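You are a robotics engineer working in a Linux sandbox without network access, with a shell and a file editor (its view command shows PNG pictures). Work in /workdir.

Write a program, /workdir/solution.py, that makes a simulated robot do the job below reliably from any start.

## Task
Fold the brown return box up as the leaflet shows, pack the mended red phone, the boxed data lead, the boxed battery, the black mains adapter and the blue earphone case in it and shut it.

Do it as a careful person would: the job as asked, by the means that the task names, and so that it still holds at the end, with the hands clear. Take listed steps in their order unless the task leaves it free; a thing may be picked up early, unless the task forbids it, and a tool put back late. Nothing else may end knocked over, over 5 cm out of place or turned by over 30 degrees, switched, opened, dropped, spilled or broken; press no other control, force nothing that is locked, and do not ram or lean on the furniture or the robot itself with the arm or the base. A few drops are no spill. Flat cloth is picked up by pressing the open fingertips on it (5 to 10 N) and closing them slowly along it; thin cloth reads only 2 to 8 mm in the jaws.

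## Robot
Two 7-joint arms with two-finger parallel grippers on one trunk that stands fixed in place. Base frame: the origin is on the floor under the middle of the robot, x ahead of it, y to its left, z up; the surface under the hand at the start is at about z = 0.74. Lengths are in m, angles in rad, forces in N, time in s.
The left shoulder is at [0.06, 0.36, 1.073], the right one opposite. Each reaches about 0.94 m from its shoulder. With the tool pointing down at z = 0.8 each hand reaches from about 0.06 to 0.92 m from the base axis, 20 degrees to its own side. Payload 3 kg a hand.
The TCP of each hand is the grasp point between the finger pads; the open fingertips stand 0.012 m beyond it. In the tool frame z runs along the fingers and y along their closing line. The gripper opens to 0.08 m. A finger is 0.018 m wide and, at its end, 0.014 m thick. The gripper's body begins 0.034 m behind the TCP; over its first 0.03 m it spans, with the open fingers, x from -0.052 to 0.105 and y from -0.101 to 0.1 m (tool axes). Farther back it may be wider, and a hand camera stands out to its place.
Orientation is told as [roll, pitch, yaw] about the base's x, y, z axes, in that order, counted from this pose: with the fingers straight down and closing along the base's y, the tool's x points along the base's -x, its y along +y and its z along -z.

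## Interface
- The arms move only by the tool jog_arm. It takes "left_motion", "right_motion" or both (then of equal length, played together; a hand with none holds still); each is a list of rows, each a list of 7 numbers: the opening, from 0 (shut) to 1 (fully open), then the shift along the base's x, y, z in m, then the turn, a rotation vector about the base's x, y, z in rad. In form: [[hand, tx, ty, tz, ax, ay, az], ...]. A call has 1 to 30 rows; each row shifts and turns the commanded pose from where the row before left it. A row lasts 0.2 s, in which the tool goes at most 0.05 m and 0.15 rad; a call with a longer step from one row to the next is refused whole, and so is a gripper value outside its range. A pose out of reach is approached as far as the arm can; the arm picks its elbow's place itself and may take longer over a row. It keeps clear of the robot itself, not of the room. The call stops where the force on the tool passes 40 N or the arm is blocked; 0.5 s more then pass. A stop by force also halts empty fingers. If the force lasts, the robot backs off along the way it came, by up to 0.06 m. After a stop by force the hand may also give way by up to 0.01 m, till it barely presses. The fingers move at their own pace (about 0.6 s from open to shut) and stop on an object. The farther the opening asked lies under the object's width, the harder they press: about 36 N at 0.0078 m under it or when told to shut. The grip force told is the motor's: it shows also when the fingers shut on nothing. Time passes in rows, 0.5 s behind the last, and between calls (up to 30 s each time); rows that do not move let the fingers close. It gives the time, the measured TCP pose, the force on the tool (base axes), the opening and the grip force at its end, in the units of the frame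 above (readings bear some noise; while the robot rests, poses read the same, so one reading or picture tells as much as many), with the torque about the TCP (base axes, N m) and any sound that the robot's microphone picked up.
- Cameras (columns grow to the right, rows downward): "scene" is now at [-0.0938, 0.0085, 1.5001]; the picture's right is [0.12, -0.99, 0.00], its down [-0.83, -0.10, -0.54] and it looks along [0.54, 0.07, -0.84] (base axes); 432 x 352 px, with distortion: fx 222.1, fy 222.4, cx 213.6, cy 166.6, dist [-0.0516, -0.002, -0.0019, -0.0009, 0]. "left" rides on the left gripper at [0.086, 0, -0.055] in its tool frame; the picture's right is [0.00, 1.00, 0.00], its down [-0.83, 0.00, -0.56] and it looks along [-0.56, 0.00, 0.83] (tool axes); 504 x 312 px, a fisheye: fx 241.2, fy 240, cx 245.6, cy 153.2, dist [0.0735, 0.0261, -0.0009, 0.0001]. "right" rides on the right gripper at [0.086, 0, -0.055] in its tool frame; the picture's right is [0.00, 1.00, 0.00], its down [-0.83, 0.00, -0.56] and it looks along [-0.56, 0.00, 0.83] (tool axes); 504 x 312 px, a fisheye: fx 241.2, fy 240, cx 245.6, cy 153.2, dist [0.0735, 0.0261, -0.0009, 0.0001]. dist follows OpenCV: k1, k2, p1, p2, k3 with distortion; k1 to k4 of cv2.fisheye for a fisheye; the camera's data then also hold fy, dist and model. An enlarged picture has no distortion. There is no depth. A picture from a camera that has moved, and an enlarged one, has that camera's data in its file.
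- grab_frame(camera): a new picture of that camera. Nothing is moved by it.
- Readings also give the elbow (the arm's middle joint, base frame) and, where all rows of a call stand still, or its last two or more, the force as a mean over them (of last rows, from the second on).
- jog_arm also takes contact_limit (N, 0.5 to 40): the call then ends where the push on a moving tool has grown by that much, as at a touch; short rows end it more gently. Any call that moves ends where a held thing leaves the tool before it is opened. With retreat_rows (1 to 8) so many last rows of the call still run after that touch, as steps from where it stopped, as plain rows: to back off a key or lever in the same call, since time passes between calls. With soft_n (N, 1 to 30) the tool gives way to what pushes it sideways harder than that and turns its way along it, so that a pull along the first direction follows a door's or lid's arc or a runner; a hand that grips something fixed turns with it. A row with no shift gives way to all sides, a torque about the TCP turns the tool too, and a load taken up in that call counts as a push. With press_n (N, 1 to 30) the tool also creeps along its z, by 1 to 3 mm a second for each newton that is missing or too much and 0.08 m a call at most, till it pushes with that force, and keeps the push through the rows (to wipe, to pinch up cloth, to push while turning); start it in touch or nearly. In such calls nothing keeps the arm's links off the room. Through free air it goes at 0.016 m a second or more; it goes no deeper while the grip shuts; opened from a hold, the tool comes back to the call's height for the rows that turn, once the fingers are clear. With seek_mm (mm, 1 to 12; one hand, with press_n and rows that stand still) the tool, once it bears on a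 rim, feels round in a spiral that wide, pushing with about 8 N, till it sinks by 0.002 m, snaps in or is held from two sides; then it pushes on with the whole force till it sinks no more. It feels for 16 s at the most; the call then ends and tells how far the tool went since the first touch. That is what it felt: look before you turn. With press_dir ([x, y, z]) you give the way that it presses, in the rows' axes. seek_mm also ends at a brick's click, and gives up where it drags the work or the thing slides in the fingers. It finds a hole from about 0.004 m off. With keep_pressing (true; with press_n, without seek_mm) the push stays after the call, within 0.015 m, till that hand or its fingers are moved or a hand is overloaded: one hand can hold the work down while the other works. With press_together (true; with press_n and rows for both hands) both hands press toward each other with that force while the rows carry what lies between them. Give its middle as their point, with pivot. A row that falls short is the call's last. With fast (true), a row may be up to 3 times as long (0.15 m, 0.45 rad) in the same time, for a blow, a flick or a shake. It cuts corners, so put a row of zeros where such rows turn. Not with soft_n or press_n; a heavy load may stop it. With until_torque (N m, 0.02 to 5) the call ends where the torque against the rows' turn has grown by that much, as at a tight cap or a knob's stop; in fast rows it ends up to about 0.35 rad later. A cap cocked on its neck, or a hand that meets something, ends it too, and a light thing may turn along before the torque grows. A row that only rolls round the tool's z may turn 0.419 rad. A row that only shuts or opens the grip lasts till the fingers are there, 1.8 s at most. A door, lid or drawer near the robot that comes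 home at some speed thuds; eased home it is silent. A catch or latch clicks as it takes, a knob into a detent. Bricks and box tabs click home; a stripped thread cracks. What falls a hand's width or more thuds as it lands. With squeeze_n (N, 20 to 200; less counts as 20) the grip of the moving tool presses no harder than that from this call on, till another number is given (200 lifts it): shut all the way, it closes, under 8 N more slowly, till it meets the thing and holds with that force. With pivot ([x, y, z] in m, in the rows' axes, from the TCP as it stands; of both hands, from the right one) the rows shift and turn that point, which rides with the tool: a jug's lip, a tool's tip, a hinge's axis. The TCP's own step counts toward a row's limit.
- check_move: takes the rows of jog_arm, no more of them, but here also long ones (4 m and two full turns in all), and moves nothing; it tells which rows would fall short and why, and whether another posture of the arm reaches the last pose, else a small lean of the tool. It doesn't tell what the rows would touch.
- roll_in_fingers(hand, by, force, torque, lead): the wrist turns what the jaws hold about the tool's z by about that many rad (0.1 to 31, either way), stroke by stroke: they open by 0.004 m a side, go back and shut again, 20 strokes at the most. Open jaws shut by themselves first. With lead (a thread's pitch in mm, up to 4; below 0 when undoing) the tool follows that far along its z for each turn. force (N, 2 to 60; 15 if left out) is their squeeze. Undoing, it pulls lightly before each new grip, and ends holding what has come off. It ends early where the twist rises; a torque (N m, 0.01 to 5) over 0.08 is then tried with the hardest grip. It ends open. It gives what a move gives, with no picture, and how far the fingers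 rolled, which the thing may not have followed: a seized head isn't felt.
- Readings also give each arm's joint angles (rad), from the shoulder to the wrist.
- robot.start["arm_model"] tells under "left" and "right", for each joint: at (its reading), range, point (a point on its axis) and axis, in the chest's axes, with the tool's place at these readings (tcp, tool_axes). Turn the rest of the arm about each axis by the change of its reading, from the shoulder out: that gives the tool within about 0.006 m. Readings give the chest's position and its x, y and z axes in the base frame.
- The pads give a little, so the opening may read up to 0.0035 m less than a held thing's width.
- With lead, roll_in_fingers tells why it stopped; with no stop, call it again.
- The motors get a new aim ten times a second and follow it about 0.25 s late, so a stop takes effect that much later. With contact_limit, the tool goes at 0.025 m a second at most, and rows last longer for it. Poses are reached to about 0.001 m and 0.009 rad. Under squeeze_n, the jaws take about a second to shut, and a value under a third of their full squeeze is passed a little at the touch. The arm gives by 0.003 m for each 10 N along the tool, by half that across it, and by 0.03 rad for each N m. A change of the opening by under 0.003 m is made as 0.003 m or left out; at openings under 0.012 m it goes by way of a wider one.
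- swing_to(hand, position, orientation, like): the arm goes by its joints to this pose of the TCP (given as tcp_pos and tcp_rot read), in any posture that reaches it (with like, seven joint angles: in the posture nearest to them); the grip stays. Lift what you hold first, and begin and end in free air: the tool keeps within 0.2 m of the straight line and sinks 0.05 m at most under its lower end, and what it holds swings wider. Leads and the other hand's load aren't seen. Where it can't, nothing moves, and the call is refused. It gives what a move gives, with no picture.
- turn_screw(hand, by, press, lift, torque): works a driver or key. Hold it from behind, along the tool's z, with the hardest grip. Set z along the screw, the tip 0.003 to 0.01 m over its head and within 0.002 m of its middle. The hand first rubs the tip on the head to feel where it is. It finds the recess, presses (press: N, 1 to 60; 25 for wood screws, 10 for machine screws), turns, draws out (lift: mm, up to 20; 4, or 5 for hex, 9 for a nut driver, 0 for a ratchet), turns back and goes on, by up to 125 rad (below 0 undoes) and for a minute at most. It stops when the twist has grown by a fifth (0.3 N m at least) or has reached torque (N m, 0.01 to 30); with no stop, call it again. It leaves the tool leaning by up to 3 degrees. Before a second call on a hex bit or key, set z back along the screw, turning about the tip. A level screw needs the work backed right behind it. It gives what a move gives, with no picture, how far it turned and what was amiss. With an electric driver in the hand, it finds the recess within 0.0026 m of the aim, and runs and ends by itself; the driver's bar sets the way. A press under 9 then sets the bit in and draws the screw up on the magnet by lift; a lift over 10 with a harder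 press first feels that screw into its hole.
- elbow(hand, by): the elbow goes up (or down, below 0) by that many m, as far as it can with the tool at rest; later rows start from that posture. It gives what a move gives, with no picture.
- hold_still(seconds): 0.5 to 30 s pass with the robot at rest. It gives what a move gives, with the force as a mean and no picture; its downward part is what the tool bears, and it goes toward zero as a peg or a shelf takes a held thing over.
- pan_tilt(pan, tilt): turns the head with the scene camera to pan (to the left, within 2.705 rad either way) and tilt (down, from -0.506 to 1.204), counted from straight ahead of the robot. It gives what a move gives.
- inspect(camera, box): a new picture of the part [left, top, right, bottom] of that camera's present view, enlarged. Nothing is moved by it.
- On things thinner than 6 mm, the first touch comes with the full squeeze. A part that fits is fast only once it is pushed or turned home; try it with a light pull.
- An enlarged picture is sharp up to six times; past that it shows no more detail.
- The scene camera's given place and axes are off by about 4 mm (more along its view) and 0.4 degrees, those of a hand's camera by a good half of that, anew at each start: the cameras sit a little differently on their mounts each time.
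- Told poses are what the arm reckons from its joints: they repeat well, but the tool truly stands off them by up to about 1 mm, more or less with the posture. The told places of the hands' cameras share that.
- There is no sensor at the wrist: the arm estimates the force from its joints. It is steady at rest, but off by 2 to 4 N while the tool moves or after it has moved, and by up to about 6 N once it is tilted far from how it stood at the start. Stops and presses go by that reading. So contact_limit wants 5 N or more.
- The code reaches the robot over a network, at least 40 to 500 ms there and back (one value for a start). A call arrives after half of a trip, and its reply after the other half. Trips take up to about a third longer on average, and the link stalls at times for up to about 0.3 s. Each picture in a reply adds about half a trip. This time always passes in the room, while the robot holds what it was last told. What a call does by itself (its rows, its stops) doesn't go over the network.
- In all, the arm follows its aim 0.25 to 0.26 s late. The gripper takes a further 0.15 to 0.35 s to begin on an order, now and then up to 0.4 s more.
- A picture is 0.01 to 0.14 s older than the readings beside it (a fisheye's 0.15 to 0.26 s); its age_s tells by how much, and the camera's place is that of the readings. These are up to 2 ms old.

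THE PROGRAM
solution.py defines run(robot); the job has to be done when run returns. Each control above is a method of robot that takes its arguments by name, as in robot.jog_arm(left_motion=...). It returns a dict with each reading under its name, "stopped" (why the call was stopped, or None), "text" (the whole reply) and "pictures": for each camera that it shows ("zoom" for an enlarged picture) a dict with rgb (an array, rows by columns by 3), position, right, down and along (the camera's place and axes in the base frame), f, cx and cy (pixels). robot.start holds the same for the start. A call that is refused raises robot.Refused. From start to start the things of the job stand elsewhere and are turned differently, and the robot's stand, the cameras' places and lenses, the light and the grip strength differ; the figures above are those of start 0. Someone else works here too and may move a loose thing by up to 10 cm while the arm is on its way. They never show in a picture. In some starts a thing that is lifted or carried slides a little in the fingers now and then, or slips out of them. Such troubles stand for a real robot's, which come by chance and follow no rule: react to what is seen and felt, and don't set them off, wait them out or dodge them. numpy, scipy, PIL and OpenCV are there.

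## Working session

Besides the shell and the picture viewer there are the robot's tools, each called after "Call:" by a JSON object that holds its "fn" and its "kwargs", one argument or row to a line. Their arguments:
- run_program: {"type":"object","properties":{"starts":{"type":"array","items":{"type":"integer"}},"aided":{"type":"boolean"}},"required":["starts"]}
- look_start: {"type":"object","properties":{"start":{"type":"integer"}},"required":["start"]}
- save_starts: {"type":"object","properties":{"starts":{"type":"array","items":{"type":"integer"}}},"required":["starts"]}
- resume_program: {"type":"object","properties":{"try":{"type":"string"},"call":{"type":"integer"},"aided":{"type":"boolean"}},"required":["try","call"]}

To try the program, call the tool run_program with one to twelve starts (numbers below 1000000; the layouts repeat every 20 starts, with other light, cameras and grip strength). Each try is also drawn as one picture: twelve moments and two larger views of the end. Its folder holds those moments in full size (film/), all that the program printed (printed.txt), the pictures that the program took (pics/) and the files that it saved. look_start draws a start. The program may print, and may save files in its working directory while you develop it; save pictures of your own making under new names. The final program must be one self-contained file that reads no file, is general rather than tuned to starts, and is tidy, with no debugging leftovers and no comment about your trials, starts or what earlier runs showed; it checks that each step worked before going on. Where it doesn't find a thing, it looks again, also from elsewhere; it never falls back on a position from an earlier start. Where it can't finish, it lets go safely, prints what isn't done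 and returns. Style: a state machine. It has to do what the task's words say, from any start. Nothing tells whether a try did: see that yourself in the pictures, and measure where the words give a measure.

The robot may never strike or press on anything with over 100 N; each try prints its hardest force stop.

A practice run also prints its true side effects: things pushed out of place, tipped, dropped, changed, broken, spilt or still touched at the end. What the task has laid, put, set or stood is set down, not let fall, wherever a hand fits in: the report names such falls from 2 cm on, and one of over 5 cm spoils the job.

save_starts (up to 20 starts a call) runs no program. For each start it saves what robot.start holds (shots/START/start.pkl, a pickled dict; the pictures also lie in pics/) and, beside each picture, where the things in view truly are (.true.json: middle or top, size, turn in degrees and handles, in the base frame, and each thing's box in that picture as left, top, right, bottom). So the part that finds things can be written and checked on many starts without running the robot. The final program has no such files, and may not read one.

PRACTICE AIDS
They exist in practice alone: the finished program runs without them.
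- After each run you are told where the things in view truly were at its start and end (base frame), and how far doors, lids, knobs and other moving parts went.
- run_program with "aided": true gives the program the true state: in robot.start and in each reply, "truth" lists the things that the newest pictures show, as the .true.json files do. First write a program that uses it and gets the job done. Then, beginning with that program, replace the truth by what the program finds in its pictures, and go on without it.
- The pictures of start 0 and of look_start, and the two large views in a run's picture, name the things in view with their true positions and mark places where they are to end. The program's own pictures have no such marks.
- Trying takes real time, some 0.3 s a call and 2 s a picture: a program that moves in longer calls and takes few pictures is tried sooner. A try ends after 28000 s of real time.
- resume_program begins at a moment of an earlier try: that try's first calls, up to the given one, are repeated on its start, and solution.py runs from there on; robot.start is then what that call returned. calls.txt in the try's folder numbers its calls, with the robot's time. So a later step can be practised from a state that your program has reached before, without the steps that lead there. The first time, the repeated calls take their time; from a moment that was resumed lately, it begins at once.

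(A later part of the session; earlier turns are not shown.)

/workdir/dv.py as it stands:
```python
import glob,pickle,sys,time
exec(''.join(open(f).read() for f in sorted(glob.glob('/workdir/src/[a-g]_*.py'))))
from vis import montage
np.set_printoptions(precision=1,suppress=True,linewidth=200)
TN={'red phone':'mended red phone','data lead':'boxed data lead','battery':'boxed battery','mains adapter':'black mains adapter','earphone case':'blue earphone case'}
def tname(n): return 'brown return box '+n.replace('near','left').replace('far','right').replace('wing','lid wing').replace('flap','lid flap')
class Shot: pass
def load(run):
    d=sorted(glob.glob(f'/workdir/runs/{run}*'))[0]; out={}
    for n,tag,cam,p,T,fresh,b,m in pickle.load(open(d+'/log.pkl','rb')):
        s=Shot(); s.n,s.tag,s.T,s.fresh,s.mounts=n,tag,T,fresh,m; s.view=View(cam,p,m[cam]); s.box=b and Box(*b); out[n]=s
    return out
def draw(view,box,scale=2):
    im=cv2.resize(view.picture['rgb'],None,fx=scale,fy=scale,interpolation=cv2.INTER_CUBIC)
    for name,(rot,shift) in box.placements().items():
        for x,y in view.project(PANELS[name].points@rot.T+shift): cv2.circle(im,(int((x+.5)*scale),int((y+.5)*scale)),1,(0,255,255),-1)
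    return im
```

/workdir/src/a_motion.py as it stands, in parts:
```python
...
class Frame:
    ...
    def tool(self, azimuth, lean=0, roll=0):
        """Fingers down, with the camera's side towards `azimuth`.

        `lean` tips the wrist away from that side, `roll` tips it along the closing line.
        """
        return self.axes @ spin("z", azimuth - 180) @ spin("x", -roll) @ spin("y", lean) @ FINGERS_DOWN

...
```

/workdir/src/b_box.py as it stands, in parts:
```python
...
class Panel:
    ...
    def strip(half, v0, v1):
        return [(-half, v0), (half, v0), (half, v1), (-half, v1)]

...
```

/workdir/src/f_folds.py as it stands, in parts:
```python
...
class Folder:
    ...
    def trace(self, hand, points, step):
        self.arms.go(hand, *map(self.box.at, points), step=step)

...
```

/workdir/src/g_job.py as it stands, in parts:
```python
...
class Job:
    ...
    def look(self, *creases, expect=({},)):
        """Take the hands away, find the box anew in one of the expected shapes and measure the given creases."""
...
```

Call:
{"fn": "run_program", "kwargs": {
  "starts": [7,9,12,18],
  "aided": true
}}

```text
start 7: the program ran to its end; ended at 594 s after 353 calls; force stops 1, the hardest at 40 N; side effects: return box lid is still touched; return box left dust is still touched; picture: runs/069_start7/film.png
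truly, at the start (base frame, m): brown return box middle [0.582, 0.201, 0.741], turned 33.0 degrees; mended red phone middle [0.476, -0.143, 0.752], turned -90.0 degrees; brown return box inside top [0.581, 0.203, 0.743], turned 33.0 degrees; boxed data lead middle [0.551, -0.125, 0.752], turned -90.0 degrees; boxed battery middle [0.625, -0.163, 0.752], turned -90.0 degrees; black mains adapter middle [0.696, -0.119, 0.754], turned -90.0 degrees; blue earphone case middle [0.746, -0.181, 0.753], turned -90.0 degrees; brown return box right side middle [0.702, 0.278, 0.741], turned to -0.0 degrees (shut 90.0, open 0.0); brown return box front wall middle [0.649, 0.098, 0.741], turned to -0.0 degrees (shut 90.0, open 0.0); brown return box right front ear middle [0.765, 0.179, 0.741], turned to -0.0 degrees (shut 90.0, open 0.0); brown return box wall top middle [0.667, 0.07, 0.741], turned to -0.0 degrees (shut 90.0, open 0.0); brown return box back wall middle [0.516, 0.304, 0.741], turned to -0.0 degrees (shut 90.0, open 0.0); brown return box right back ear middle [0.638, 0.377, 0.741], turned to 0.0 degrees (shut 90.0, open 0.0); brown return box inner wall middle [0.685, 0.042, 0.741], turned to -0.0 degrees (shut 90.0, open 0.0); brown return box left side middle [0.463, 0.124, 0.741], turned to 0.0 degrees (shut 90.0, open 0.0); brown return box left front ear middle [0.527, 0.025, 0.741], turned to -0.0 degrees (shut 90.0, open 0.0)
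truly, at the end (base frame, m): brown return box middle [0.523, 0.039, 0.742], turned 1.0 degrees; mended red phone middle [0.476, -0.143, 0.752], turned -90.0 degrees; brown return box inside top [0.523, 0.041, 0.743], turned 1.0 degrees; boxed data lead middle [0.551, -0.125, 0.752], turned -90.0 degrees; boxed battery middle [0.625, -0.163, 0.752], turned -90.0 degrees; black mains adapter middle [0.696, -0.119, 0.754], turned -90.0 degrees; blue earphone case middle [0.746, -0.181, 0.753], turned -90.0 degrees; brown return box lid flap middle [0.518, 0.391, 0.742], turned to 0.1 degrees (shut 90.0, open 0.0); brown return box left lid wing middle [0.411, 0.281, 0.765], turned to 86.0 degrees (shut 90.0, open 0.0); brown return box lid middle [0.52, 0.278, 0.741], turned to 0.0 degrees (shut 90.0, open 0.0); brown return box right lid wing middle [0.628, 0.284, 0.765], turned to 86.6 degrees (shut 90.0, open 0.0); brown return box left back ear middle [0.438, 0.131, 0.773], turned to 81.7 degrees (shut 90.0, open 0.0); brown return box back wall middle [0.521, 0.162, 0.742], turned to -0.0 degrees (shut 90.0, open 0.0); brown return box right back ear middle [0.604, 0.132, 0.773], turned to 83.5 degrees (shut 90.0, open 0.0); brown return box left side middle [0.41, 0.038, 0.772], turned to 88.7 degrees (shut 90.0, open 0.0); brown return box right side middle [0.635, 0.041, 0.772], turned to 88.7 degrees (shut 90.0, open 0.0)
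truly, parts that move: brown return box right side turns from 90 (shut) to 0 (open) degrees: -0 at the start, -0 to 144.5 on the way, 88.7 at the end; brown return box front wall turns from 90 (shut) to 0 (open) degrees: -0 at the start, -0 to 95.1 on the way, 89.6 at the end; brown return box right front ear turns from 90 (shut) to 0 (open) degrees: -0 at the start, -20.2 to 159.5 on the way, 89.6 at the end; brown return box wall top turns from 90 (shut) to 0 (open) degrees: -0 at the start, -1 to 97.8 on the way, 78.9 at the end; brown return box back wall turns from 90 (shut) to 0 (open) degrees: -0 at the start, -0.7 to 0.7 on the way, -0 at the end; brown return box right back ear turns from 90 (shut) to 0 (open) degrees: 0 at the start, -20.1 to 157.5 on the way, 83.5 at the end; brown return box inner wall turns from 90 (shut) to 0 (open) degrees: -0 at the start, -0.7 to 113.4 on the way, 100.3 at the end; brown return box left side turns from 90 (shut) to 0 (open) degrees: 0 at the start, 0 to 144.8 on the way, 88.7 at the end
!! 3 turn in the far back ear @107: the far back ear isn't turned in
!! 9 crease the near wing @342: the near wing doesn't stand
!! 9 crease the near wing @352: stopped in row 6 (right hand): the force on the tool passed its limit at 40 N (the readings are from after the stop); the commanded pose is now the me
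   q [-0.29, 0.585, 0.267, 2.143, -0.052, 0.785, -0.002] [0.639, 0.942, 0.539, 1.691, -0.684, 0.539, -0.052]
   {'llw': 86.0, 'rlw': 86.6, 'lbe': 81.7, 'rbe': 83.5, 'ls': 88.7, 'rs': 88.7}
end state 9/18 calls 353 clock 593.6 real 658

start 9: the program ran to its end; ended at 539 s after 328 calls; force stops 0; side effects: return box is still touched; return box roll is still touched; picture: runs/069_start9/film.png
truly, at the start (base frame, m): brown return box middle [0.426, 0.219, 0.741], turned -9.0 degrees; mended red phone middle [0.326, -0.093, 0.752], turned -90.0 degrees; brown return box inside top [0.427, 0.22, 0.743], turned -9.0 degrees; boxed data lead middle [0.401, -0.075, 0.752], turned -90.0 degrees; boxed battery middle [0.475, -0.113, 0.752], turned -90.0 degrees; black mains adapter middle [0.546, -0.069, 0.754], turned -90.0 degrees; blue earphone case middle [0.596, -0.131, 0.753], turned -90.0 degrees; box leaflet middle [0.774, 0.215, 0.873], turned -86.0 degrees; white charging lead middle [0.567, -0.21, 0.742]; black charging lead middle [0.567, -0.334, 0.742]; wide plug middle [0.667, -0.236, 0.744], turned -90.0 degrees; brown return box right back ear middle [0.586, 0.311, 0.741], turned to 0.0 degrees (shut 90.0, open 0.0); round pin plug middle [0.67, -0.308, 0.744], turned -90.0 degrees; brown return box right side middle [0.567, 0.195, 0.741], turned to 0.0 degrees (shut 90.0, open 0.0); small flat plug middle [0.666, -0.184, 0.744], turned -90.0 degrees; wide plug middle [0.667, -0.36, 0.744], turned -90.0 degrees
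truly, at the end (base frame, m): brown return box middle [0.507, 0.245, 0.741], turned -1.0 degrees; mended red phone middle [0.326, -0.093, 0.752], turned -90.0 degrees; brown return box inside top [0.507, 0.246, 0.743], turned -1.0 degrees; boxed data lead middle [0.401, -0.075, 0.752], turned -90.0 degrees; boxed battery middle [0.475, -0.113, 0.752], turned -90.0 degrees; black mains adapter middle [0.546, -0.069, 0.754], turned -90.0 degrees; blue earphone case middle [0.596, -0.131, 0.753], turned -90.0 degrees; brown return box back wall middle [0.51, 0.367, 0.741], turned to 0.0 degrees (shut 90.0, open 0.0); brown return box left back ear middle [0.419, 0.336, 0.778], turned to 88.7 degrees (shut 90.0, open 0.0); brown return box right back ear middle [0.6, 0.332, 0.778], turned to 87.8 degrees (shut 90.0, open 0.0); brown return box left side middle [0.389, 0.247, 0.771], turned to 76.3 degrees (shut 90.0, open 0.0); brown return box wall top middle [0.505, 0.121, 0.797], turned to 36.0 degrees (shut 90.0, open 0.0); brown return box front wall middle [0.505, 0.137, 0.767], turned to 57.8 degrees (shut 90.0, open 0.0); brown return box right front ear middle [0.596, 0.153, 0.778], turned to 86.6 degrees (shut 90.0, open 0.0); grey goods tray middle [0.458, -0.093, 0.744], turned -90.0 degrees; brown return box inner wall middle [0.505, 0.15, 0.809], turned to 68.5 degrees (shut 90.0, open 0.0)
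truly, parts that move: brown return box right back ear turns from 90 (shut) to 0 (open) degrees: 0 at the start, -19.2 to 172 on the way, 87.8 at the end; brown return box right side turns from 90 (shut) to 0 (open) degrees: 0 at the start, 0 to 144 on the way, 75.8 at the end; brown return box lid flap turns from 90 (shut) to 0 (open) degrees: 0 at the start, 0 to 0 on the way, 0 at the end; brown return box lid turns from 90 (shut) to 0 (open) degrees: 0 at the start, 0 to 0.2 on the way, 0 at the end; brown return box left lid wing turns from 90 (shut) to 0 (open) degrees: 0 at the start, 0 to 0 on the way, 0 at the end; brown return box right lid wing turns from 90 (shut) to 0 (open) degrees: 0 at the start, 0 to 0.2 on the way, 0.2 at the end; brown return box back wall turns from 90 (shut) to 0 (open) degrees: -0 at the start, -0.7 to 0.7 on the way, 0 at the end; brown return box left back ear turns from 90 (shut) to 0 (open) degrees: 0 at the start, -21.4 to 172 on the way, 88.7 at the end
!! 1 raise the near side @47: the near side doesn't stand
!! 7 roll the front wall over @296: the tabs didn't click home
!! 7 roll the front wall over @327: the card's edge wasn't felt
   q [-0.346, 0.447, 0.38, 2.569, 0.279, 0.164, -0.297] [0.307, 0.833, 0.34, 1.73, -0.213, 0.77, 0.744]
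   {'lbe': 88.7, 'rbe': 87.8, 'ls': 76.3, 'wt': 36.0, 'fw': 57.8, 'rfe': 86.6, 'iw': 68.5}
end state 7/18 calls 328 clock 538.6 real 609

start 12: the program ran to its end; ended at 1027 s after 610 calls; force stops 0; side effects: none; picture: runs/069_start12/film.png
truly, at the start (base frame, m): brown return box middle [0.453, 0.174, 0.741], turned -17.0 degrees; mended red phone middle [0.369, -0.143, 0.752], turned -90.0 degrees; brown return box inside top [0.454, 0.176, 0.743], turned -17.0 degrees; boxed data lead middle [0.444, -0.125, 0.752], turned -90.0 degrees; boxed battery middle [0.518, -0.164, 0.752], turned -90.0 degrees; black mains adapter middle [0.589, -0.12, 0.754], turned -90.0 degrees; blue earphone case middle [0.639, -0.182, 0.753], turned -90.0 degrees; brown return box back wall middle [0.489, 0.291, 0.741], turned to -0.0 degrees (shut 90.0, open 0.0); grey goods tray middle [0.501, -0.144, 0.744], turned -90.0 degrees; brown return box right side middle [0.59, 0.133, 0.741], turned to 0.0 degrees (shut 90.0, open 0.0); brown return box right back ear middle [0.624, 0.246, 0.741], turned to 0.0 degrees (shut 90.0, open 0.0); white charging lead middle [0.617, -0.26, 0.742]; brown return box front wall middle [0.418, 0.057, 0.741], turned to -0.0 degrees (shut 90.0, open 0.0); brown return box left side middle [0.317, 0.216, 0.741], turned to 0.0 degrees (shut 90.0, open 0.0); brown return box left back ear middle [0.352, 0.328, 0.741], turned to 0.0 degrees (shut 90.0, open 0.0); brown return box right front ear middle [0.555, 0.021, 0.741], turned to -0.0 degrees (shut 90.0, open 0.0)
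truly, at the end (base frame, m): brown return box middle [0.515, 0.028, 0.741], turned 1.0 degrees; mended red phone middle [0.469, -0.011, 0.751], turned 1.0 degrees; brown return box inside top [0.515, 0.03, 0.743], turned 1.0 degrees; boxed data lead middle [0.569, -0.008, 0.751], turned -180.0 degrees; boxed battery middle [0.448, 0.066, 0.751], turned 1.0 degrees; black mains adapter middle [0.52, 0.066, 0.753], turned 176.0 degrees; blue earphone case middle [0.591, 0.069, 0.752], turned 175.0 degrees; black charging lead middle [0.617, -0.384, 0.742]; white charging lead middle [0.617, -0.508, 0.742]; white charging lead middle [0.617, -0.26, 0.742]; wide plug middle [0.717, -0.41, 0.744], turned -90.0 degrees; small flat plug middle [0.716, -0.482, 0.744], turned -90.0 degrees; round pin plug middle [0.72, -0.358, 0.744], turned -90.0 degrees; wide plug middle [0.717, -0.534, 0.744], turned -90.0 degrees; grey goods tray middle [0.501, -0.144, 0.744], turned -90.0 degrees; wide plug middle [0.717, -0.286, 0.744], turned -90.0 degrees
truly, parts that move: brown return box back wall turns from 90 (shut) to 0 (open) degrees: -0 at the start, -0.7 to 90.4 on the way, 87.9 at the end; brown return box right side turns from 90 (shut) to 0 (open) degrees: 0 at the start, 0 to 145.1 on the way, 88.8 at the end; brown return box right back ear turns from 90 (shut) to 0 (open) degrees: 0 at the start, -21.8 to 171 on the way, 90.1 at the end; brown return box front wall turns from 90 (shut) to 0 (open) degrees: -0 at the start, -0 to 92.9 on the way, 89.6 at the end; brown return box left side turns from 90 (shut) to 0 (open) degrees: 0 at the start, 0 to 143.8 on the way, 88.8 at the end; brown return box left back ear turns from 90 (shut) to 0 (open) degrees: 0 at the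 start, -18.3 to 172 on the way, 89.7 at the end; brown return box right front ear turns from 90 (shut) to 0 (open) degrees: -0 at the start, -21.9 to 164.1 on the way, 89.6 at the end; brown return box left lid wing turns from 90 (shut) to 0 (open) degrees: 0 at the start, 0 to 167 on the way, 88.3 at the end
!! 9 crease the near wing @342: the near wing doesn't stand
end state 18/18 calls 610 clock 1026.5 real 1107

start 18: the program ran to its end; ended at 859 s after 569 calls; force stops 0; side effects: none; picture: runs/069_start18/film.png
truly, at the start (base frame, m): brown return box middle [0.627, 0.213, 0.741], turned 7.0 degrees; mended red phone middle [0.476, -0.093, 0.752], turned -90.0 degrees; brown return box inside top [0.626, 0.214, 0.743], turned 7.0 degrees; boxed data lead middle [0.551, -0.075, 0.752], turned -90.0 degrees; boxed battery middle [0.625, -0.113, 0.752], turned -90.0 degrees; black mains adapter middle [0.696, -0.069, 0.754], turned -90.0 degrees; blue earphone case middle [0.746, -0.131, 0.753], turned -90.0 degrees; brown return box left back ear middle [0.472, 0.314, 0.741], turned to 0.0 degrees (shut 90.0, open 0.0); brown return box back wall middle [0.613, 0.334, 0.741], turned to -0.0 degrees (shut 90.0, open 0.0); brown return box left side middle [0.485, 0.197, 0.741], turned to 0.0 degrees (shut 90.0, open 0.0); brown return box left lid wing middle [0.469, 0.439, 0.741], turned to 0.0 degrees (shut 90.0, open 0.0); brown return box lid middle [0.599, 0.451, 0.741], turned to 0.0 degrees (shut 90.0, open 0.0); grey goods tray middle [0.608, -0.093, 0.744], turned -90.0 degrees; white charging lead middle [0.717, -0.21, 0.742]; brown return box right back ear middle [0.754, 0.346, 0.741], turned to 0.0 degrees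 (shut 90.0, open 0.0); brown return box left front ear middle [0.499, 0.08, 0.741], turned to -0.0 degrees (shut 90.0, open 0.0)
truly, at the end (base frame, m): brown return box middle [0.522, 0.093, 0.741], turned 1.0 degrees; mended red phone middle [0.478, 0.055, 0.751], turned 2.0 degrees; brown return box inside top [0.521, 0.095, 0.743], turned 1.0 degrees; boxed data lead middle [0.576, 0.057, 0.751], turned -179.0 degrees; boxed battery middle [0.455, 0.129, 0.751], turned 2.0 degrees; black mains adapter middle [0.523, 0.131, 0.753], turned 178.0 degrees; blue earphone case middle [0.598, 0.137, 0.752], turned 179.0 degrees; white charging lead middle [0.717, -0.458, 0.742]; black charging lead middle [0.717, -0.334, 0.742]; white charging lead middle [0.717, -0.21, 0.742]; brown return box left back ear middle [0.437, 0.179, 0.772], turned to 89.7 degrees (shut 90.0, open 0.0)
truly, parts that move: brown return box left back ear turns from 90 (shut) to 0 (open) degrees: 0 at the start, -20.3 to 172 on the way, 89.7 at the end; brown return box back wall turns from 90 (shut) to 0 (open) degrees: -0 at the start, -0.9 to 90.4 on the way, 87.9 at the end; brown return box left side turns from 90 (shut) to 0 (open) degrees: 0 at the start, 0 to 144.4 on the way, 88.8 at the end; brown return box left lid wing turns from 90 (shut) to 0 (open) degrees: 0 at the start, -0.1 to 166.1 on the way, 88.3 at the end; brown return box lid turns from 90 (shut) to 0 (open) degrees: 0 at the start, 0 to 92.4 on the way, 92.4 at the end; brown return box right back ear turns from 90 (shut) to 0 (open) degrees: 0 at the start, -19 to 172 on the way, 90.1 at the end; brown return box left front ear turns from 90 (shut) to 0 (open) degrees: -0 at the start, -20.3 to 170.6 on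 the way, 89.6 at the end; brown return box lid flap turns from 90 (shut) to 0 (open) degrees: 0 at the start, 0 to 125.3 on the way, 87.5 at the end
end state 18/18 calls 569 clock 858.7 real 927
```

```bash
cd /workdir; cat > sm.py <<'E'
#!/usr/bin/env python3
"""sm.py RUN : looks per state in short"""
import sys,glob,re,pickle
for d in sorted(sum((glob.glob(f'/workdir/runs/{a}*') for a in sys.argv[1:]),[])):
    out=[]
    for l in open(d+'/trace.txt'):
        m=re.match(r'(\d+) [a-z ]+ @(\d+)$',l)
        if m: out.append(f'[{m[1]}@{m[2]}]')
        elif l.startswith('!!'): out.append('!!')
        else:
            m=re.match(r'  look@\d+ \S+ (?:err (\S+) (\S+) (\S+) )?q=(\S+)(.*)',l)
            if m:
                bad=m[1] and (abs(float(m[1]))>1.5 or abs(float(m[2]))>2 or abs(float(m[3]))>0.6)
                t=(f'e{m[1]},{m[2]},{m[3]}' if bad else '')+(f' q{m[4]}' if float(m[4])<0.8 else '')+m[5]
                if t.strip(): out.append(t.strip())
    print(d.split('/')[-1],*out)
E
chmod +x sm.py; ./sm.py 069; python3 t_crease.py 069 | cut -d' ' -f1-7,11-13 | awk '{print}' | grep -v "back wall" | sed 's/069_start//' | cut -c1-70
```

```text
069_start12 [0@0] [1@24] [2@52] [3@88] [4@111] [5@132] lbe=86/89 [6@164] [7@185] [8@263] e-0.1,-2.4,0.2 e0.1,-2.5,0.1 rw=85/86 [9@302] e0.5,-2.1,0.3 e0.2,-2.3,0.3 lw=17/19 !! e0.2,-2.5,0.3 e-0.0,-2.4,0.3 lw=84/88 [10@356] e0.1,-2.9,0.4 f=59/64 [11@382] e-0.3,-1.9,0.8 [12@401] [13@442] [14@475] [15@508] [16@542] [17@583] e0.5,-2.3,0.5 e0.4,-2.5,0.4
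069_start18 [0@0] [1@22] ls=75/75 [2@49] [3@86] rbe=86/88 [4@107] [5@128] lbe=88/90 [6@160] [7@181] [8@255] e0.5,-2.4,0.2 e0.6,-2.5,0.2 rw=85/87 [9@291] e0.6,-2.5,0.1 lw=82/86 [10@316] e1.6,-2.5,0.3 f=58/62 [11@345] e0.1,-2.1,-0.0 bw=24/24 [12@366] [13@407] [14@440] [15@473] [16@507] [17@542] e-0.0,-2.2,0.1 e0.5,-2.6,0.5 q0.57
069_start7 [0@0] [1@22] [2@49] [3@86] !! [4@130] [5@151] lbe=80/82 [6@183] [7@204] [8@279] rw=85/87 [9@316] e0.5,-2.1,0.2 q0.77 lw=-10/86 !! e0.5,-2.2,0.2 q0.78 lw=-10/86 !!
069_start9 [0@0] [1@22] lbe=-7/0 !! [2@74] [3@112] rbe=87/89 [4@135] [5@156] lbe=88/89 [6@190] [7@211] !! q0.66 !!
12 52 near side None base 12.9 76(1250@86) 76(2538@86)
12 88 far side None base 13.0 76(736@8) 76(1205@8)
12 111 far back ear None base 90(215@108) 90(306@108) 90(489@108)
12 132 far front ear None base 90(209@100) 90(417@100) 90(835@100)
12 164 near back ear 88.9 base 88(105@78) 88(210@78) 88(421@78)
12 185 near front ear None base 90(97@80) 90(193@80) 90(386@80)
12 302 far wing 86.1 base 13.1 86(554@-6) 86(831@-6)
12 342 near wing 18.6 base 13.9 18(1377@8) 18(2343@28)
12 382 flap 63.8 base 15.5 ref 62(995@44)
18 49 near side 74.8 base 21.2 74(1423@124) 74(2711@54)
18 86 far side None base 21.4 74(166@18) 76(106@18)
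18 107 far back ear 88.5 base 88(211@98) 88(308@98) 88(500@98)
18 128 far front ear None base 90(113@80) 90(242@80) 90(501@80)
18 160 near back ear 89.6 base 88(114@98) 88(229@98) 88(457@98)
18 181 near front ear None base 86(117@76) 86(234@76) 86(469@76)
18 291 far wing 86.8 base 21.4 86(722@0) 88(1090@0)
18 316 near wing 86.3 base 22.4 82(700@54) 82(1383@54)
18 345 flap 62.5 base 23.1 ref 58(391@48)
7 49 near side None base 11.6 76(1596@54) 76(3128@54)
7 86 far side None base 12.6 74(360@18) 74(504@18)
7 107 far back ear None base 76(211@66) 76(354@86) 76(504@104)
7 151 far front ear None base 82(80@92) 82(144@92) 82(273@92)
7 183 near back ear 82.3 base 78(119@88) 78(239@88) 78(478@88)
7 204 near front ear None base 80(121@70) 80(242@70) 80(483@70)
7 316 far wing 86.6 base 12.7 86(650@2) 86(1043@2)
7 342 near wing 85.9 base 13.7 82(22@-10) 82(955@-10)
9 47 near side None base 10.0 0(1110@10) 0(1780@10)
9 112 far side None base 10.8 76(833@6) 76(1395@6)
9 135 far back ear 88.7 base 88(251@98) 88(417@98) 88(747@98)
9 156 far front ear None base 90(146@80) 90(313@80) 90(647@80)
9 190 near back ear 89.1 base 88(137@78) 88(274@78) 88(547@78)
9 211 near front ear None base 88(116@78) 88(233@78) 88(465@78)
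```

```bash
cd /workdir; grep -A52 "^7 roll" runs/069_start9/trace.txt | grep -v "^ \|hold t" | cut -c1-130 | sed 's/roll the front //'
```

```text
7 wall over @211
212 jog_ t=385.1 l[-21.4 77.7 140.4] F[ 1.8 -0.1 0.6] w0.0 r[ 62.4 -243.1 141.6] F[-0.3 0.8 -0.7] w8.5
213 jog_ t=386.5 l[-21.1 77.9 110.4] F[1.6 3.5 2.2] w0.0 r[ 62.3 -242.7 81.7] F[-0.8 2.2 -0.6] w0.0
215 jog_ t=388.6 l[-20.8 77.8 23.3] F[3.3 1.1 0.9] w0.0
216 jog_ t=390.6 l[-21.3 77.8 16.7] F[0.1 0.8 9.7] w0.0
217 jog_ t=391.7 l[-21.3 77.6 15.8] F[-2.5 0.3 19.5] w0.0
218 jog_ t=392.6 l[-21.4 77.6 15.7] F[ 0.7 0.3 21.8] w0.0
219 jog_ t=394.2 r[ 62.4 -242.5 18.9] F[-0.1 -0.1 0.9] w0.0
220 jog_ t=396.3 r[ 62.2 -242.9 13.9] F[-4.4 0.1 7.3] w0.0
221 jog_ t=397.3 r[ 62.2 -243.2 17.2] F[-2.1 1.9 0.2] w0.0
222 jog_ t=398.4 r[ 61.5 -241.3 13.8] F[-1. 2.1 0. ] w0.0
223 jog_ t=399.4 r[ 62.6 -239. 14.2] F[-1.6 1.9 -0.4] w0.0
224 jog_ t=400.5 r[ 61.8 -236.1 14.4] F[-0.4 0.1 0.5] w0.0
225 jog_ t=401.4 r[ 62. -234.8 14.8] F[-1.7 1.8 0.1] w0.0
226 jog_ t=402.2 r[ 62.6 -234.5 14.8] F[ 0.1 -1.2 -0.1] w0.0
227 jog_ t=403.1 r[ 62.6 -234.2 14.6] F[-1. -4.9 2.4] w0.0
228 jog_ t=404.1 r[ 62.8 -233.7 22.3] F[-0.8 -4.5 -1.2] w0.0
229 jog_ t=405.2 r[ 62.6 -232.3 34.4] F[-0.5 -1.4 -1.7] w0.0
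230 jog_ t=406.6 r[ 62.9 -227.7 50.7] F[-1.7 -2.2 -2. ] w0.0
231 jog_ t=408.1 r[ 62.8 -219.8 70.4] F[-0.3 -2.7 -1.2] w0.0
232 jog_ t=409.9 r[ 63. -198.8 100.2] F[-2. -1.2 0.3] w0.0
233 jog_ t=411.1 r[ 62.3 -238.1 99.2] F[-2. 1.9 -0.5] w0.0
234 jog_ t=413.0 r[ 62.3 -241.7 18.7] F[-1.7 1.8 1. ] w0.0
235 jog_ t=415.0 r[ 62.1 -242.3 14. ] F[-3.2 0. 7.4] w0.0
236 jog_ t=416.1 r[ 61.9 -242.9 17. ] F[-0.5 1.8 0.3] w0.0
237 jog_ t=417.1 r[ 62.4 -240.1 14.7] F[-1.1 1.4 -0.5] w0.0
238 jog_ t=418.2 r[ 62.2 -237.9 14. ] F[-2. 1.4 1.3] w0.0
239 jog_ t=419.3 r[ 62.4 -235.5 14.8] F[-2. 0.7 -0.8] w0.0
240 jog_ t=420.1 r[ 62.1 -233.5 14.5] F[-1.9 1.1 0.3] w0.0
241 jog_ t=421.0 r[ 62.3 -233.2 14.5] F[-0.1 -1. 0.3] w0.0
242 jog_ t=421.8 r[ 62.6 -232.8 14.1] F[-1.7 -5.8 0.4] w0.0
243 jog_ t=422.9 r[ 62.5 -232.3 16.4] F[-0. -3.2 0.6] w0.0
244 jog_ t=423.9 r[ 62.6 -231.7 19.7] F[-0.4 -3.4 0.3] w0.0
245 jog_ t=425.0 r[ 62.7 -230.6 24.9] F[-2.3 -3.7 0.4] w0.0
246 jog_ t=426.0 r[ 62.8 -229.2 31.1] F[-0.2 -4.8 0.1] w0.0
247 jog_ t=427.3 r[ 62.9 -226.6 41.2] F[-1.8 -4. -1.3] w0.0
248 jog_ t=431.1 r[ 62.5 -150.1 102.4] F[-1.6 -1.9 1.6] w0.0
249 jog_ t=433.4 r[ 62.4 -107.7 115.9] F[-3.1 0.5 2.5] w42.3
250 jog_ t=434.9 r[ 62.8 -82. 109. ] F[0.3 0.6 3. ] w46.2
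251 jog_ t=436.3 r[ 62.7 -70.2 93.4] F[-2.3 3.1 7.1] w46.6
252 jog_ t=440.2 l[-1.1 99.2 80.3] F[1.6 1. 0.3] w0.0
253 jog_ t=441.4 l[-6.4 89.9 48.2] F[ 0.7 0.5 -0.3] w0.0
254 jog_ t=442.7 l[ 1.4 89.9 42.5] F[0.9 0.6 2.8] w0.0
255 jog_ t=443.7 l[ 6.7 89.3 39.6] F[ 1.1 -0.5 4.6] w0.0
256 jog_ t=444.8 l[11.9 89.1 37.2] F[ 2.3 -1.5 7.3] w0.0
257 jog_ t=446.4 l[-1.2 89.1 63.5] F[ 1.8 1.4 -0.7] w0.0
258 jog_ t=447.9 l[ 5.5 89.6 48.9] F[0.8 1.5 2.3] w0.0
259 jog_ t=449.1 l[-2.5 89.7 42.9] F[-1.3 2.3 3.4] w0.0
260 jog_ t=450.2 l[-9.1 89.7 39.8] F[-0.8 1.2 4.5] w0.0
261 jog_ t=451.3 l[-12.6 89.8 37.7] F[-0.3 1.3 5.9] w0.0
262 jog_ t=452.9 l[ 0.3 89.3 63.7] F[ 0.3 0.9 -1.3] w0.0
263 jog_ t=456.8 l[-11.2 99.9 150.2] F[-0.3 1.7 0.4] w0.0
264 jog_ t=458.4 r[ 63.2 -70.6 76.4] F[-3.9 -2. 8.3] w45.8
```

```bash
cd /workdir; awk '/^264 /,/^297 /' runs/069_start9/trace.txt | grep -v "hold t" | cut -c1-150 | sed 's/roll the front //;s/jog_ t=[0-9.]* //;s/stopped in row.*tool;.*/SLIP/'; echo; awk '/^7 roll/,/^8 /' runs/069_start12/trace.txt | tail -26| grep -v "hold t" | cut -c1-150 | sed 's/roll the front //;s/jog_ t=[0-9.]* //;s/stopped in row.*tool;/SLIP/' | head -22; grep -h click runs/069_start{7,12,18}/trace.txt | sed 's/roll the front //' | cut -c1-100
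```

```text
264 r[ 63.2 -70.6 76.4] F[-3.9 -2. 8.3] w45.8
265 r[ 63.2 -71.2 68.9] F[-3.4 1.4 14.2] w42.6
266 r[ 63.5 -74.3 57.7] F[-1. 3.2 8.7] w35.7
267 r[ 63.5 -76.8 48.8] F[-2.5 3.3 7.9] w30.2
268 r[ 63.3 -75.3 38.2] F[-3. 4. 4.3] w36.4
269 r[ 63. -81.4 36.8] F[-1.5 2.6 0.1] w27.0
270 r[ 62.7 -83.7 36.1] F[-1.6 1. 3.4] w9.0
272 l[-21.6 77.8 110.3] F[1.7 2.2 1.1] w0.0
273 l[-20.9 77.5 22.9] F[0.2 1.6 1.1] w0.0
274 l[-21. 77.8 17. ] F[-2. 0.7 10. ] w0.0
275 l[-21. 77.7 16.5] F[-1.6 0.3 14.8] w0.0
276 l[-21. 77.7 16.5] F[-1.5 0.4 14.9] w0.0
277 r[ 60.5 -86.2 36.1] F[-0.5 12.6 1.5] w9.2
278 r[ 60.1 -87.1 36.4] F[-2. 12.8 -0.7] w9.9
279 r[ 59.9 -87.6 36.3] F[-2.1 9.4 0.9] w11.1
280 r[ 60.4 -87.1 36.6] F[-3.7 5.4 -0.4] w9.0
281 r[ 61. -86.7 37.5] F[-3. 6.3 -0.2] w9.2
282 r[ 61.3 -86.3 37.7] F[-6. 0.9 2.1] w10.1
283 r[ 61.3 -87. 36.2] F[-0.3 10.2 0.6] w9.2
284 r[ 60.8 -87.6 36.1] F[-0.7 13.4 -0.3] w9.9
285 r[ 60.3 -88.1 36.2] F[-2.6 11.5 1.1] w11.1
286 r[ 60.5 -87.6 36.5] F[-3.5 5.1 -0.1] w9.0
287 r[ 61.2 -86.8 37.4] F[-5.1 5.1 2. ] w9.1
288 r[ 61.7 -86.4 37. ] F[-6. 2.5 3.5] w10.2
289 r[ 61.4 -86.9 36.2] F[-1.3 8.2 -0.1] w9.2
290 r[ 61.4 -87.1 36. ] F[-1.6 12.3 1.4] w9.9
291 r[ 60.8 -87.8 36.2] F[-2.6 11.9 0.2] w11.1
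292 r[ 60.7 -87.6 36.5] F[-4.5 4.5 1. ] w9.0
293 r[ 61.4 -87.2 37.1] F[-5.7 3.9 1.7] w9.2
294 r[ 62.1 -86.3 37.4] F[-3.3 1.5 2.4] w10.2
295 r[ 62.8 -88. 36.5] F[-2.2 3.8 2.5] w40.3
!! 7 wall over @296: the tabs didn't click home
297 l[-22.7 77. 81.7] F[1.1 1.1 0.6] w0.0

241 r[ 61.7 -70.1 75.1] F[-3.6 -0.3 8.8] w45.6
242 r[ 62.2 -71.7 62.1] F[-1.4 1. 6.1] w42.6
243 r[ 62.7 -75.5 53.3] F[-0.9 1.3 6.1] w35.9
244 r[ 63.2 -78.6 45.8] F[1.8 3. 6.7] w30.2
245 r[ 63.5 -75.9 36.9] F[1.7 0.8 4.6] w36.5
246 r[ 61.9 -81.1 35.2] F[0.5 1.1 2.5] w26.2
247 r[ 62.5 -84.8 35.3] F[-1. -1.4 5.3] w20.6
249 l[-20.9 77.3 112.3] F[ 0.5 1.6 -0.4] w0.0
250 l[-20.7 77.3 24.2] F[0.4 2.2 0.4] w0.0
251 l[-20.6 77.6 16.9] F[-0.8 2.1 5.4] w0.0
252 l[-20.7 77.6 16.2] F[-2.3 0.9 11.4] w0.0
253 l[-20.8 77.6 16. ] F[-0.9 1.3 13.6] w0.0
254 r[ 62.6 -88.2 36. ] F[ 0.4 -2.8 4.6] w13.2
255 r[ 62.5 -89.6 35.9] F[ 3. -2.4 5.6] w10.7
256 r[ 62.5 -90. 35.7] F[3.9 3.3 2.5] w10.9
257 r[ 62.4 -90. 35.1] F[-0.4 -1.9 4.7] w9.5
258 r[ 62.3 -89.7 35.3] F[ 1.8 -1.4 3.1] w9.7 heard: click, click
259 r[ 62.4 -89.5 34.7] F[-2. -4.4 4.4] w10.5
260 r[ 62.1 -89.6 34.8] F[-0.7 -0.5 1. ] w40.3
262 l[-92.4 361.4 271.6] F[0.2 0.2 2.1] w0.0 r[ -65.9 -639.5 270.4] F[-1.1 0.5 1. ] w40.3
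    fit 515.4 195.7 -0.2 q=0.97
    fit 515.3 195.6 -0.2 q=0.97
275 jog_ t=467.1 r[ 62.7 -88. 37. ] F[-2.3 -7.2 5.3] w10.1 heard: click, click
258 jog_ t=469.0 r[ 62.3 -89.7 35.3] F[ 1.8 -1.4 3.1] w9.7 heard: click, click
249 jog_ t=403.7 r[ 62. -89.4 33.8] F[ 2.5 -2.9 -0.5] w9.3 heard: click, click
```

```bash
cd /workdir; cat > tr.sh <<'E'
#!/bin/bash
# tr.sh RUN FROM TO
awk -v a=$2 -v b=$3 '/^[0-9]+ .* (jog_|hold|swin) t=/{n=$1} n>=a && n<=b' /workdir/runs/$1*/trace.txt | grep -v "hold t=\|^    fit" | sed -E 's/^([0-9]+) .* (jog_|swin) t=[0-9.]+/\1/;s/stopped in row [0-9]+ \((left|right) hand\): //;s/the held thing left the tool.*measured one/SLIP/;s/\(the readings.*//;s/\[ /[/g;s/ \]/]/g' | cut -c1-${4:-130}
E
chmod +x tr.sh; ./tr.sh 069_start12 322 341; echo; ./tr.sh 069_start9 30 45; echo; ./tr.sh 069_start7 95 106;  echo; ./tr.sh 069_start18 95 106
```

```text
322 r[-183.7 232.8 14.5] F[0.7 -0.1 8.2] w0.0
323 r[-183.4 233.1 17.3] F[1.2 1.4 1.5] w0.0
324 r[-181.9 233. 14.6] F[1.5 -0.6 3.2] w0.0
325 r[-180.7 233.3 14.3] F[-0.8 -1.4 4.1] w0.0
326 r[-176.2 233. 14.8] F[0.6 -1.2 3.4] w0.0
327 r[-176.2 233. 14.8] F[-0.9 -1.4 3.6] w0.0
328 r[-174. 232.7 14.6] F[-2. -2.5 4.4] w0.0
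329 r[-173.5 232.8 14.6] F[-3. -2.3 3.8] w0.0
330 r[-173.4 233.1 14.5] F[-5.2 -3.5 4.2] w0.0
331 r[-173.3 233.1 14.5] F[-7.1 -4.7 4.9] w0.0
332 r[-173. 233.1 15.5] F[-7.8 -0.8 0.3] w0.0
333 r[-171.4 232.6 20.9] F[-5.2 0.8 -1.2] w0.0
334 r[-169.8 232.6 27.6] F[-8.8 -2.5 -0.6] w0.0
335 r[-166.4 232.2 36.5] F[-8.2 -2.6 -0.2] w0.0
336 r[-155.6 232.3 51.9] F[-9.2 -2.4 3.3] w0.0
337 r[-175.8 233.4 52.2] F[1.4 1.4 0.5] w0.0
338 r[-80.9 208.1 32.3] F[0.2 0.9 2.] w0.0
339 r[-79.2 208.2 26.1] F[0.4 1.9 1.] w0.0
340 r[-135.9 208. 108.6] F[2. 0.3 0.7] w0.0
341 l[-93.6 527.5 269.9] F[1.7 -0. -0.2] w0.0 r[-67.3 -475.2 271.] F[0.9 0.9 2.3] w0.0
  look@342 (516,34,0.4) err 0.2 -2.3 0.3 q=0.94 lw=17/19
!! 9 crease the near wing @342: the near wing doesn't stand

30 r[-193.1 -19.7 18.9] F[-0.3 0.7 0.8] w0.0
31 r[-193.2 -19.5 10.4] F[-1. 0.5 1.9] w0.0
32 r[-193.2 -19.1 14.3] F[-0.9 1. -0.5] w0.0
33 r[-191.6 -19.7 11.6] F[-2.3 1.3 1.8] w0.0
34 r[-191.4 -19.7 11.7] F[-4.9 0.4 1.1] w0.0
35 r[-191.2 -19.7 11.9] F[-10.3 0.3 1.3] w0.0
36 r[-191.2 -19.8 11.8] F[-12.2 -1.4 2.5] w0.0
37 r[-184.8 -19.2 16.4] F[-3.7 1.7 0.7] w0.0
38 r[-184.2 -19.2 21.7] F[-4.7 2.6 -2.6] w0.0
39 r[-178.9 -19.1 30.2] F[-1.4 0.7 -0.3] w0.0
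40 r[-173.8 -19. 38.3] F[-1. 1.1 -1.6] w0.0
41 r[-162.5 -19.5 50.9] F[-1.1 0.2 1.7] w0.0
42 r[-187.6 -19.6 50.9] F[0. 0.3 0.7] w0.0
43 r[-84.4 -69.4 40.7] F[-1.6 1.2 -0.7] w0.0
44 r[-82.2 -69.5 36.9] F[-1.9 3.2 2.1] w0.0
45 r[-142.8 -69.2 114.5] F[0.2 2.1 0.4] w0.0

95 l[78. 139.4 38.3] F[0.8 -1.3 -1.6] w63.9
96 l[62.3 137.8 41.] F[2.7 -1.3 -0.6] w63.9
97 l[47. 132.7 44.6] F[2.6 -1.4 -1.6] w63.9
98 l[23.1 74.2 48.8] F[0.9 -0.8 -0.5] w63.8
99 l[30.5 142.2 49.7] F[0.1 -0.2 0.3] w63.8
100 l[114.4 143.1 47.5] F[-0.3 -0.7 0.1] w63.8
101 l[106.7 61.6 46.7] F[0. 0.1 0.5] w63.8
102 l[108.4 62.6 45.4] F[0.1 -0.9 0.3] w52.1
104 l[108.7 62.8 46.] F[0.2 -0.7 0.1] w64.2
105 l[104.3 110. 111.6] F[0.4 -1.9 -0.7] w64.2
106 l[-97.9 397.2 271.5] F[0.9 -1.5 -0.8] w64.2 r[-78.6 -603. 271.4] F[0.3 0.1 0.1] w0.0
  look@107 (522,164,0.7) err 0.2 -0.4 0.1 q=0.96
!! 3 turn in the far back ear @107: the far back ear isn't turned in

95 l[77.5 140.7 37.8] F[2.9 1.6 -2.] w64.3
96 l[61.6 139.3 40.1] F[4. 0.7 -1.7] w64.3
97 l[46.8 133.9 43.9] F[2.6 3.2 0.6] w64.3
98 l[23.3 76.4 47.5] F[0.6 0.8 0.4] w64.1
99 l[30.8 144.2 48.9] F[1. -0.4 -1.] w64.2
100 l[114.4 144.3 47.] F[0. 0.4 2.6] w64.2
101 l[106.9 63.7 45.7] F[0.4 1.4 -0.3] w64.2
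102 l[108. 65.2 44.7] F[1.5 0.5 0.] w37.1
104 l[107.9 64.8 45.] F[1. 0.4 -1.1] w63.5
105 l[103.9 111.6 110.3] F[1.5 -0.2 -1.5] w63.5
106 l[-100.4 337.6 271.2] F[0.7 2.6 0.8] w63.5 r[-77.6 -662.4 270.4] F[1. 1.3 -0.6] w0.7
  look@107 (520,224,0.4) err 0.4 -0.2 0.1 q=0.95 rbe=86/88
4 turn in the far front ear @107
```

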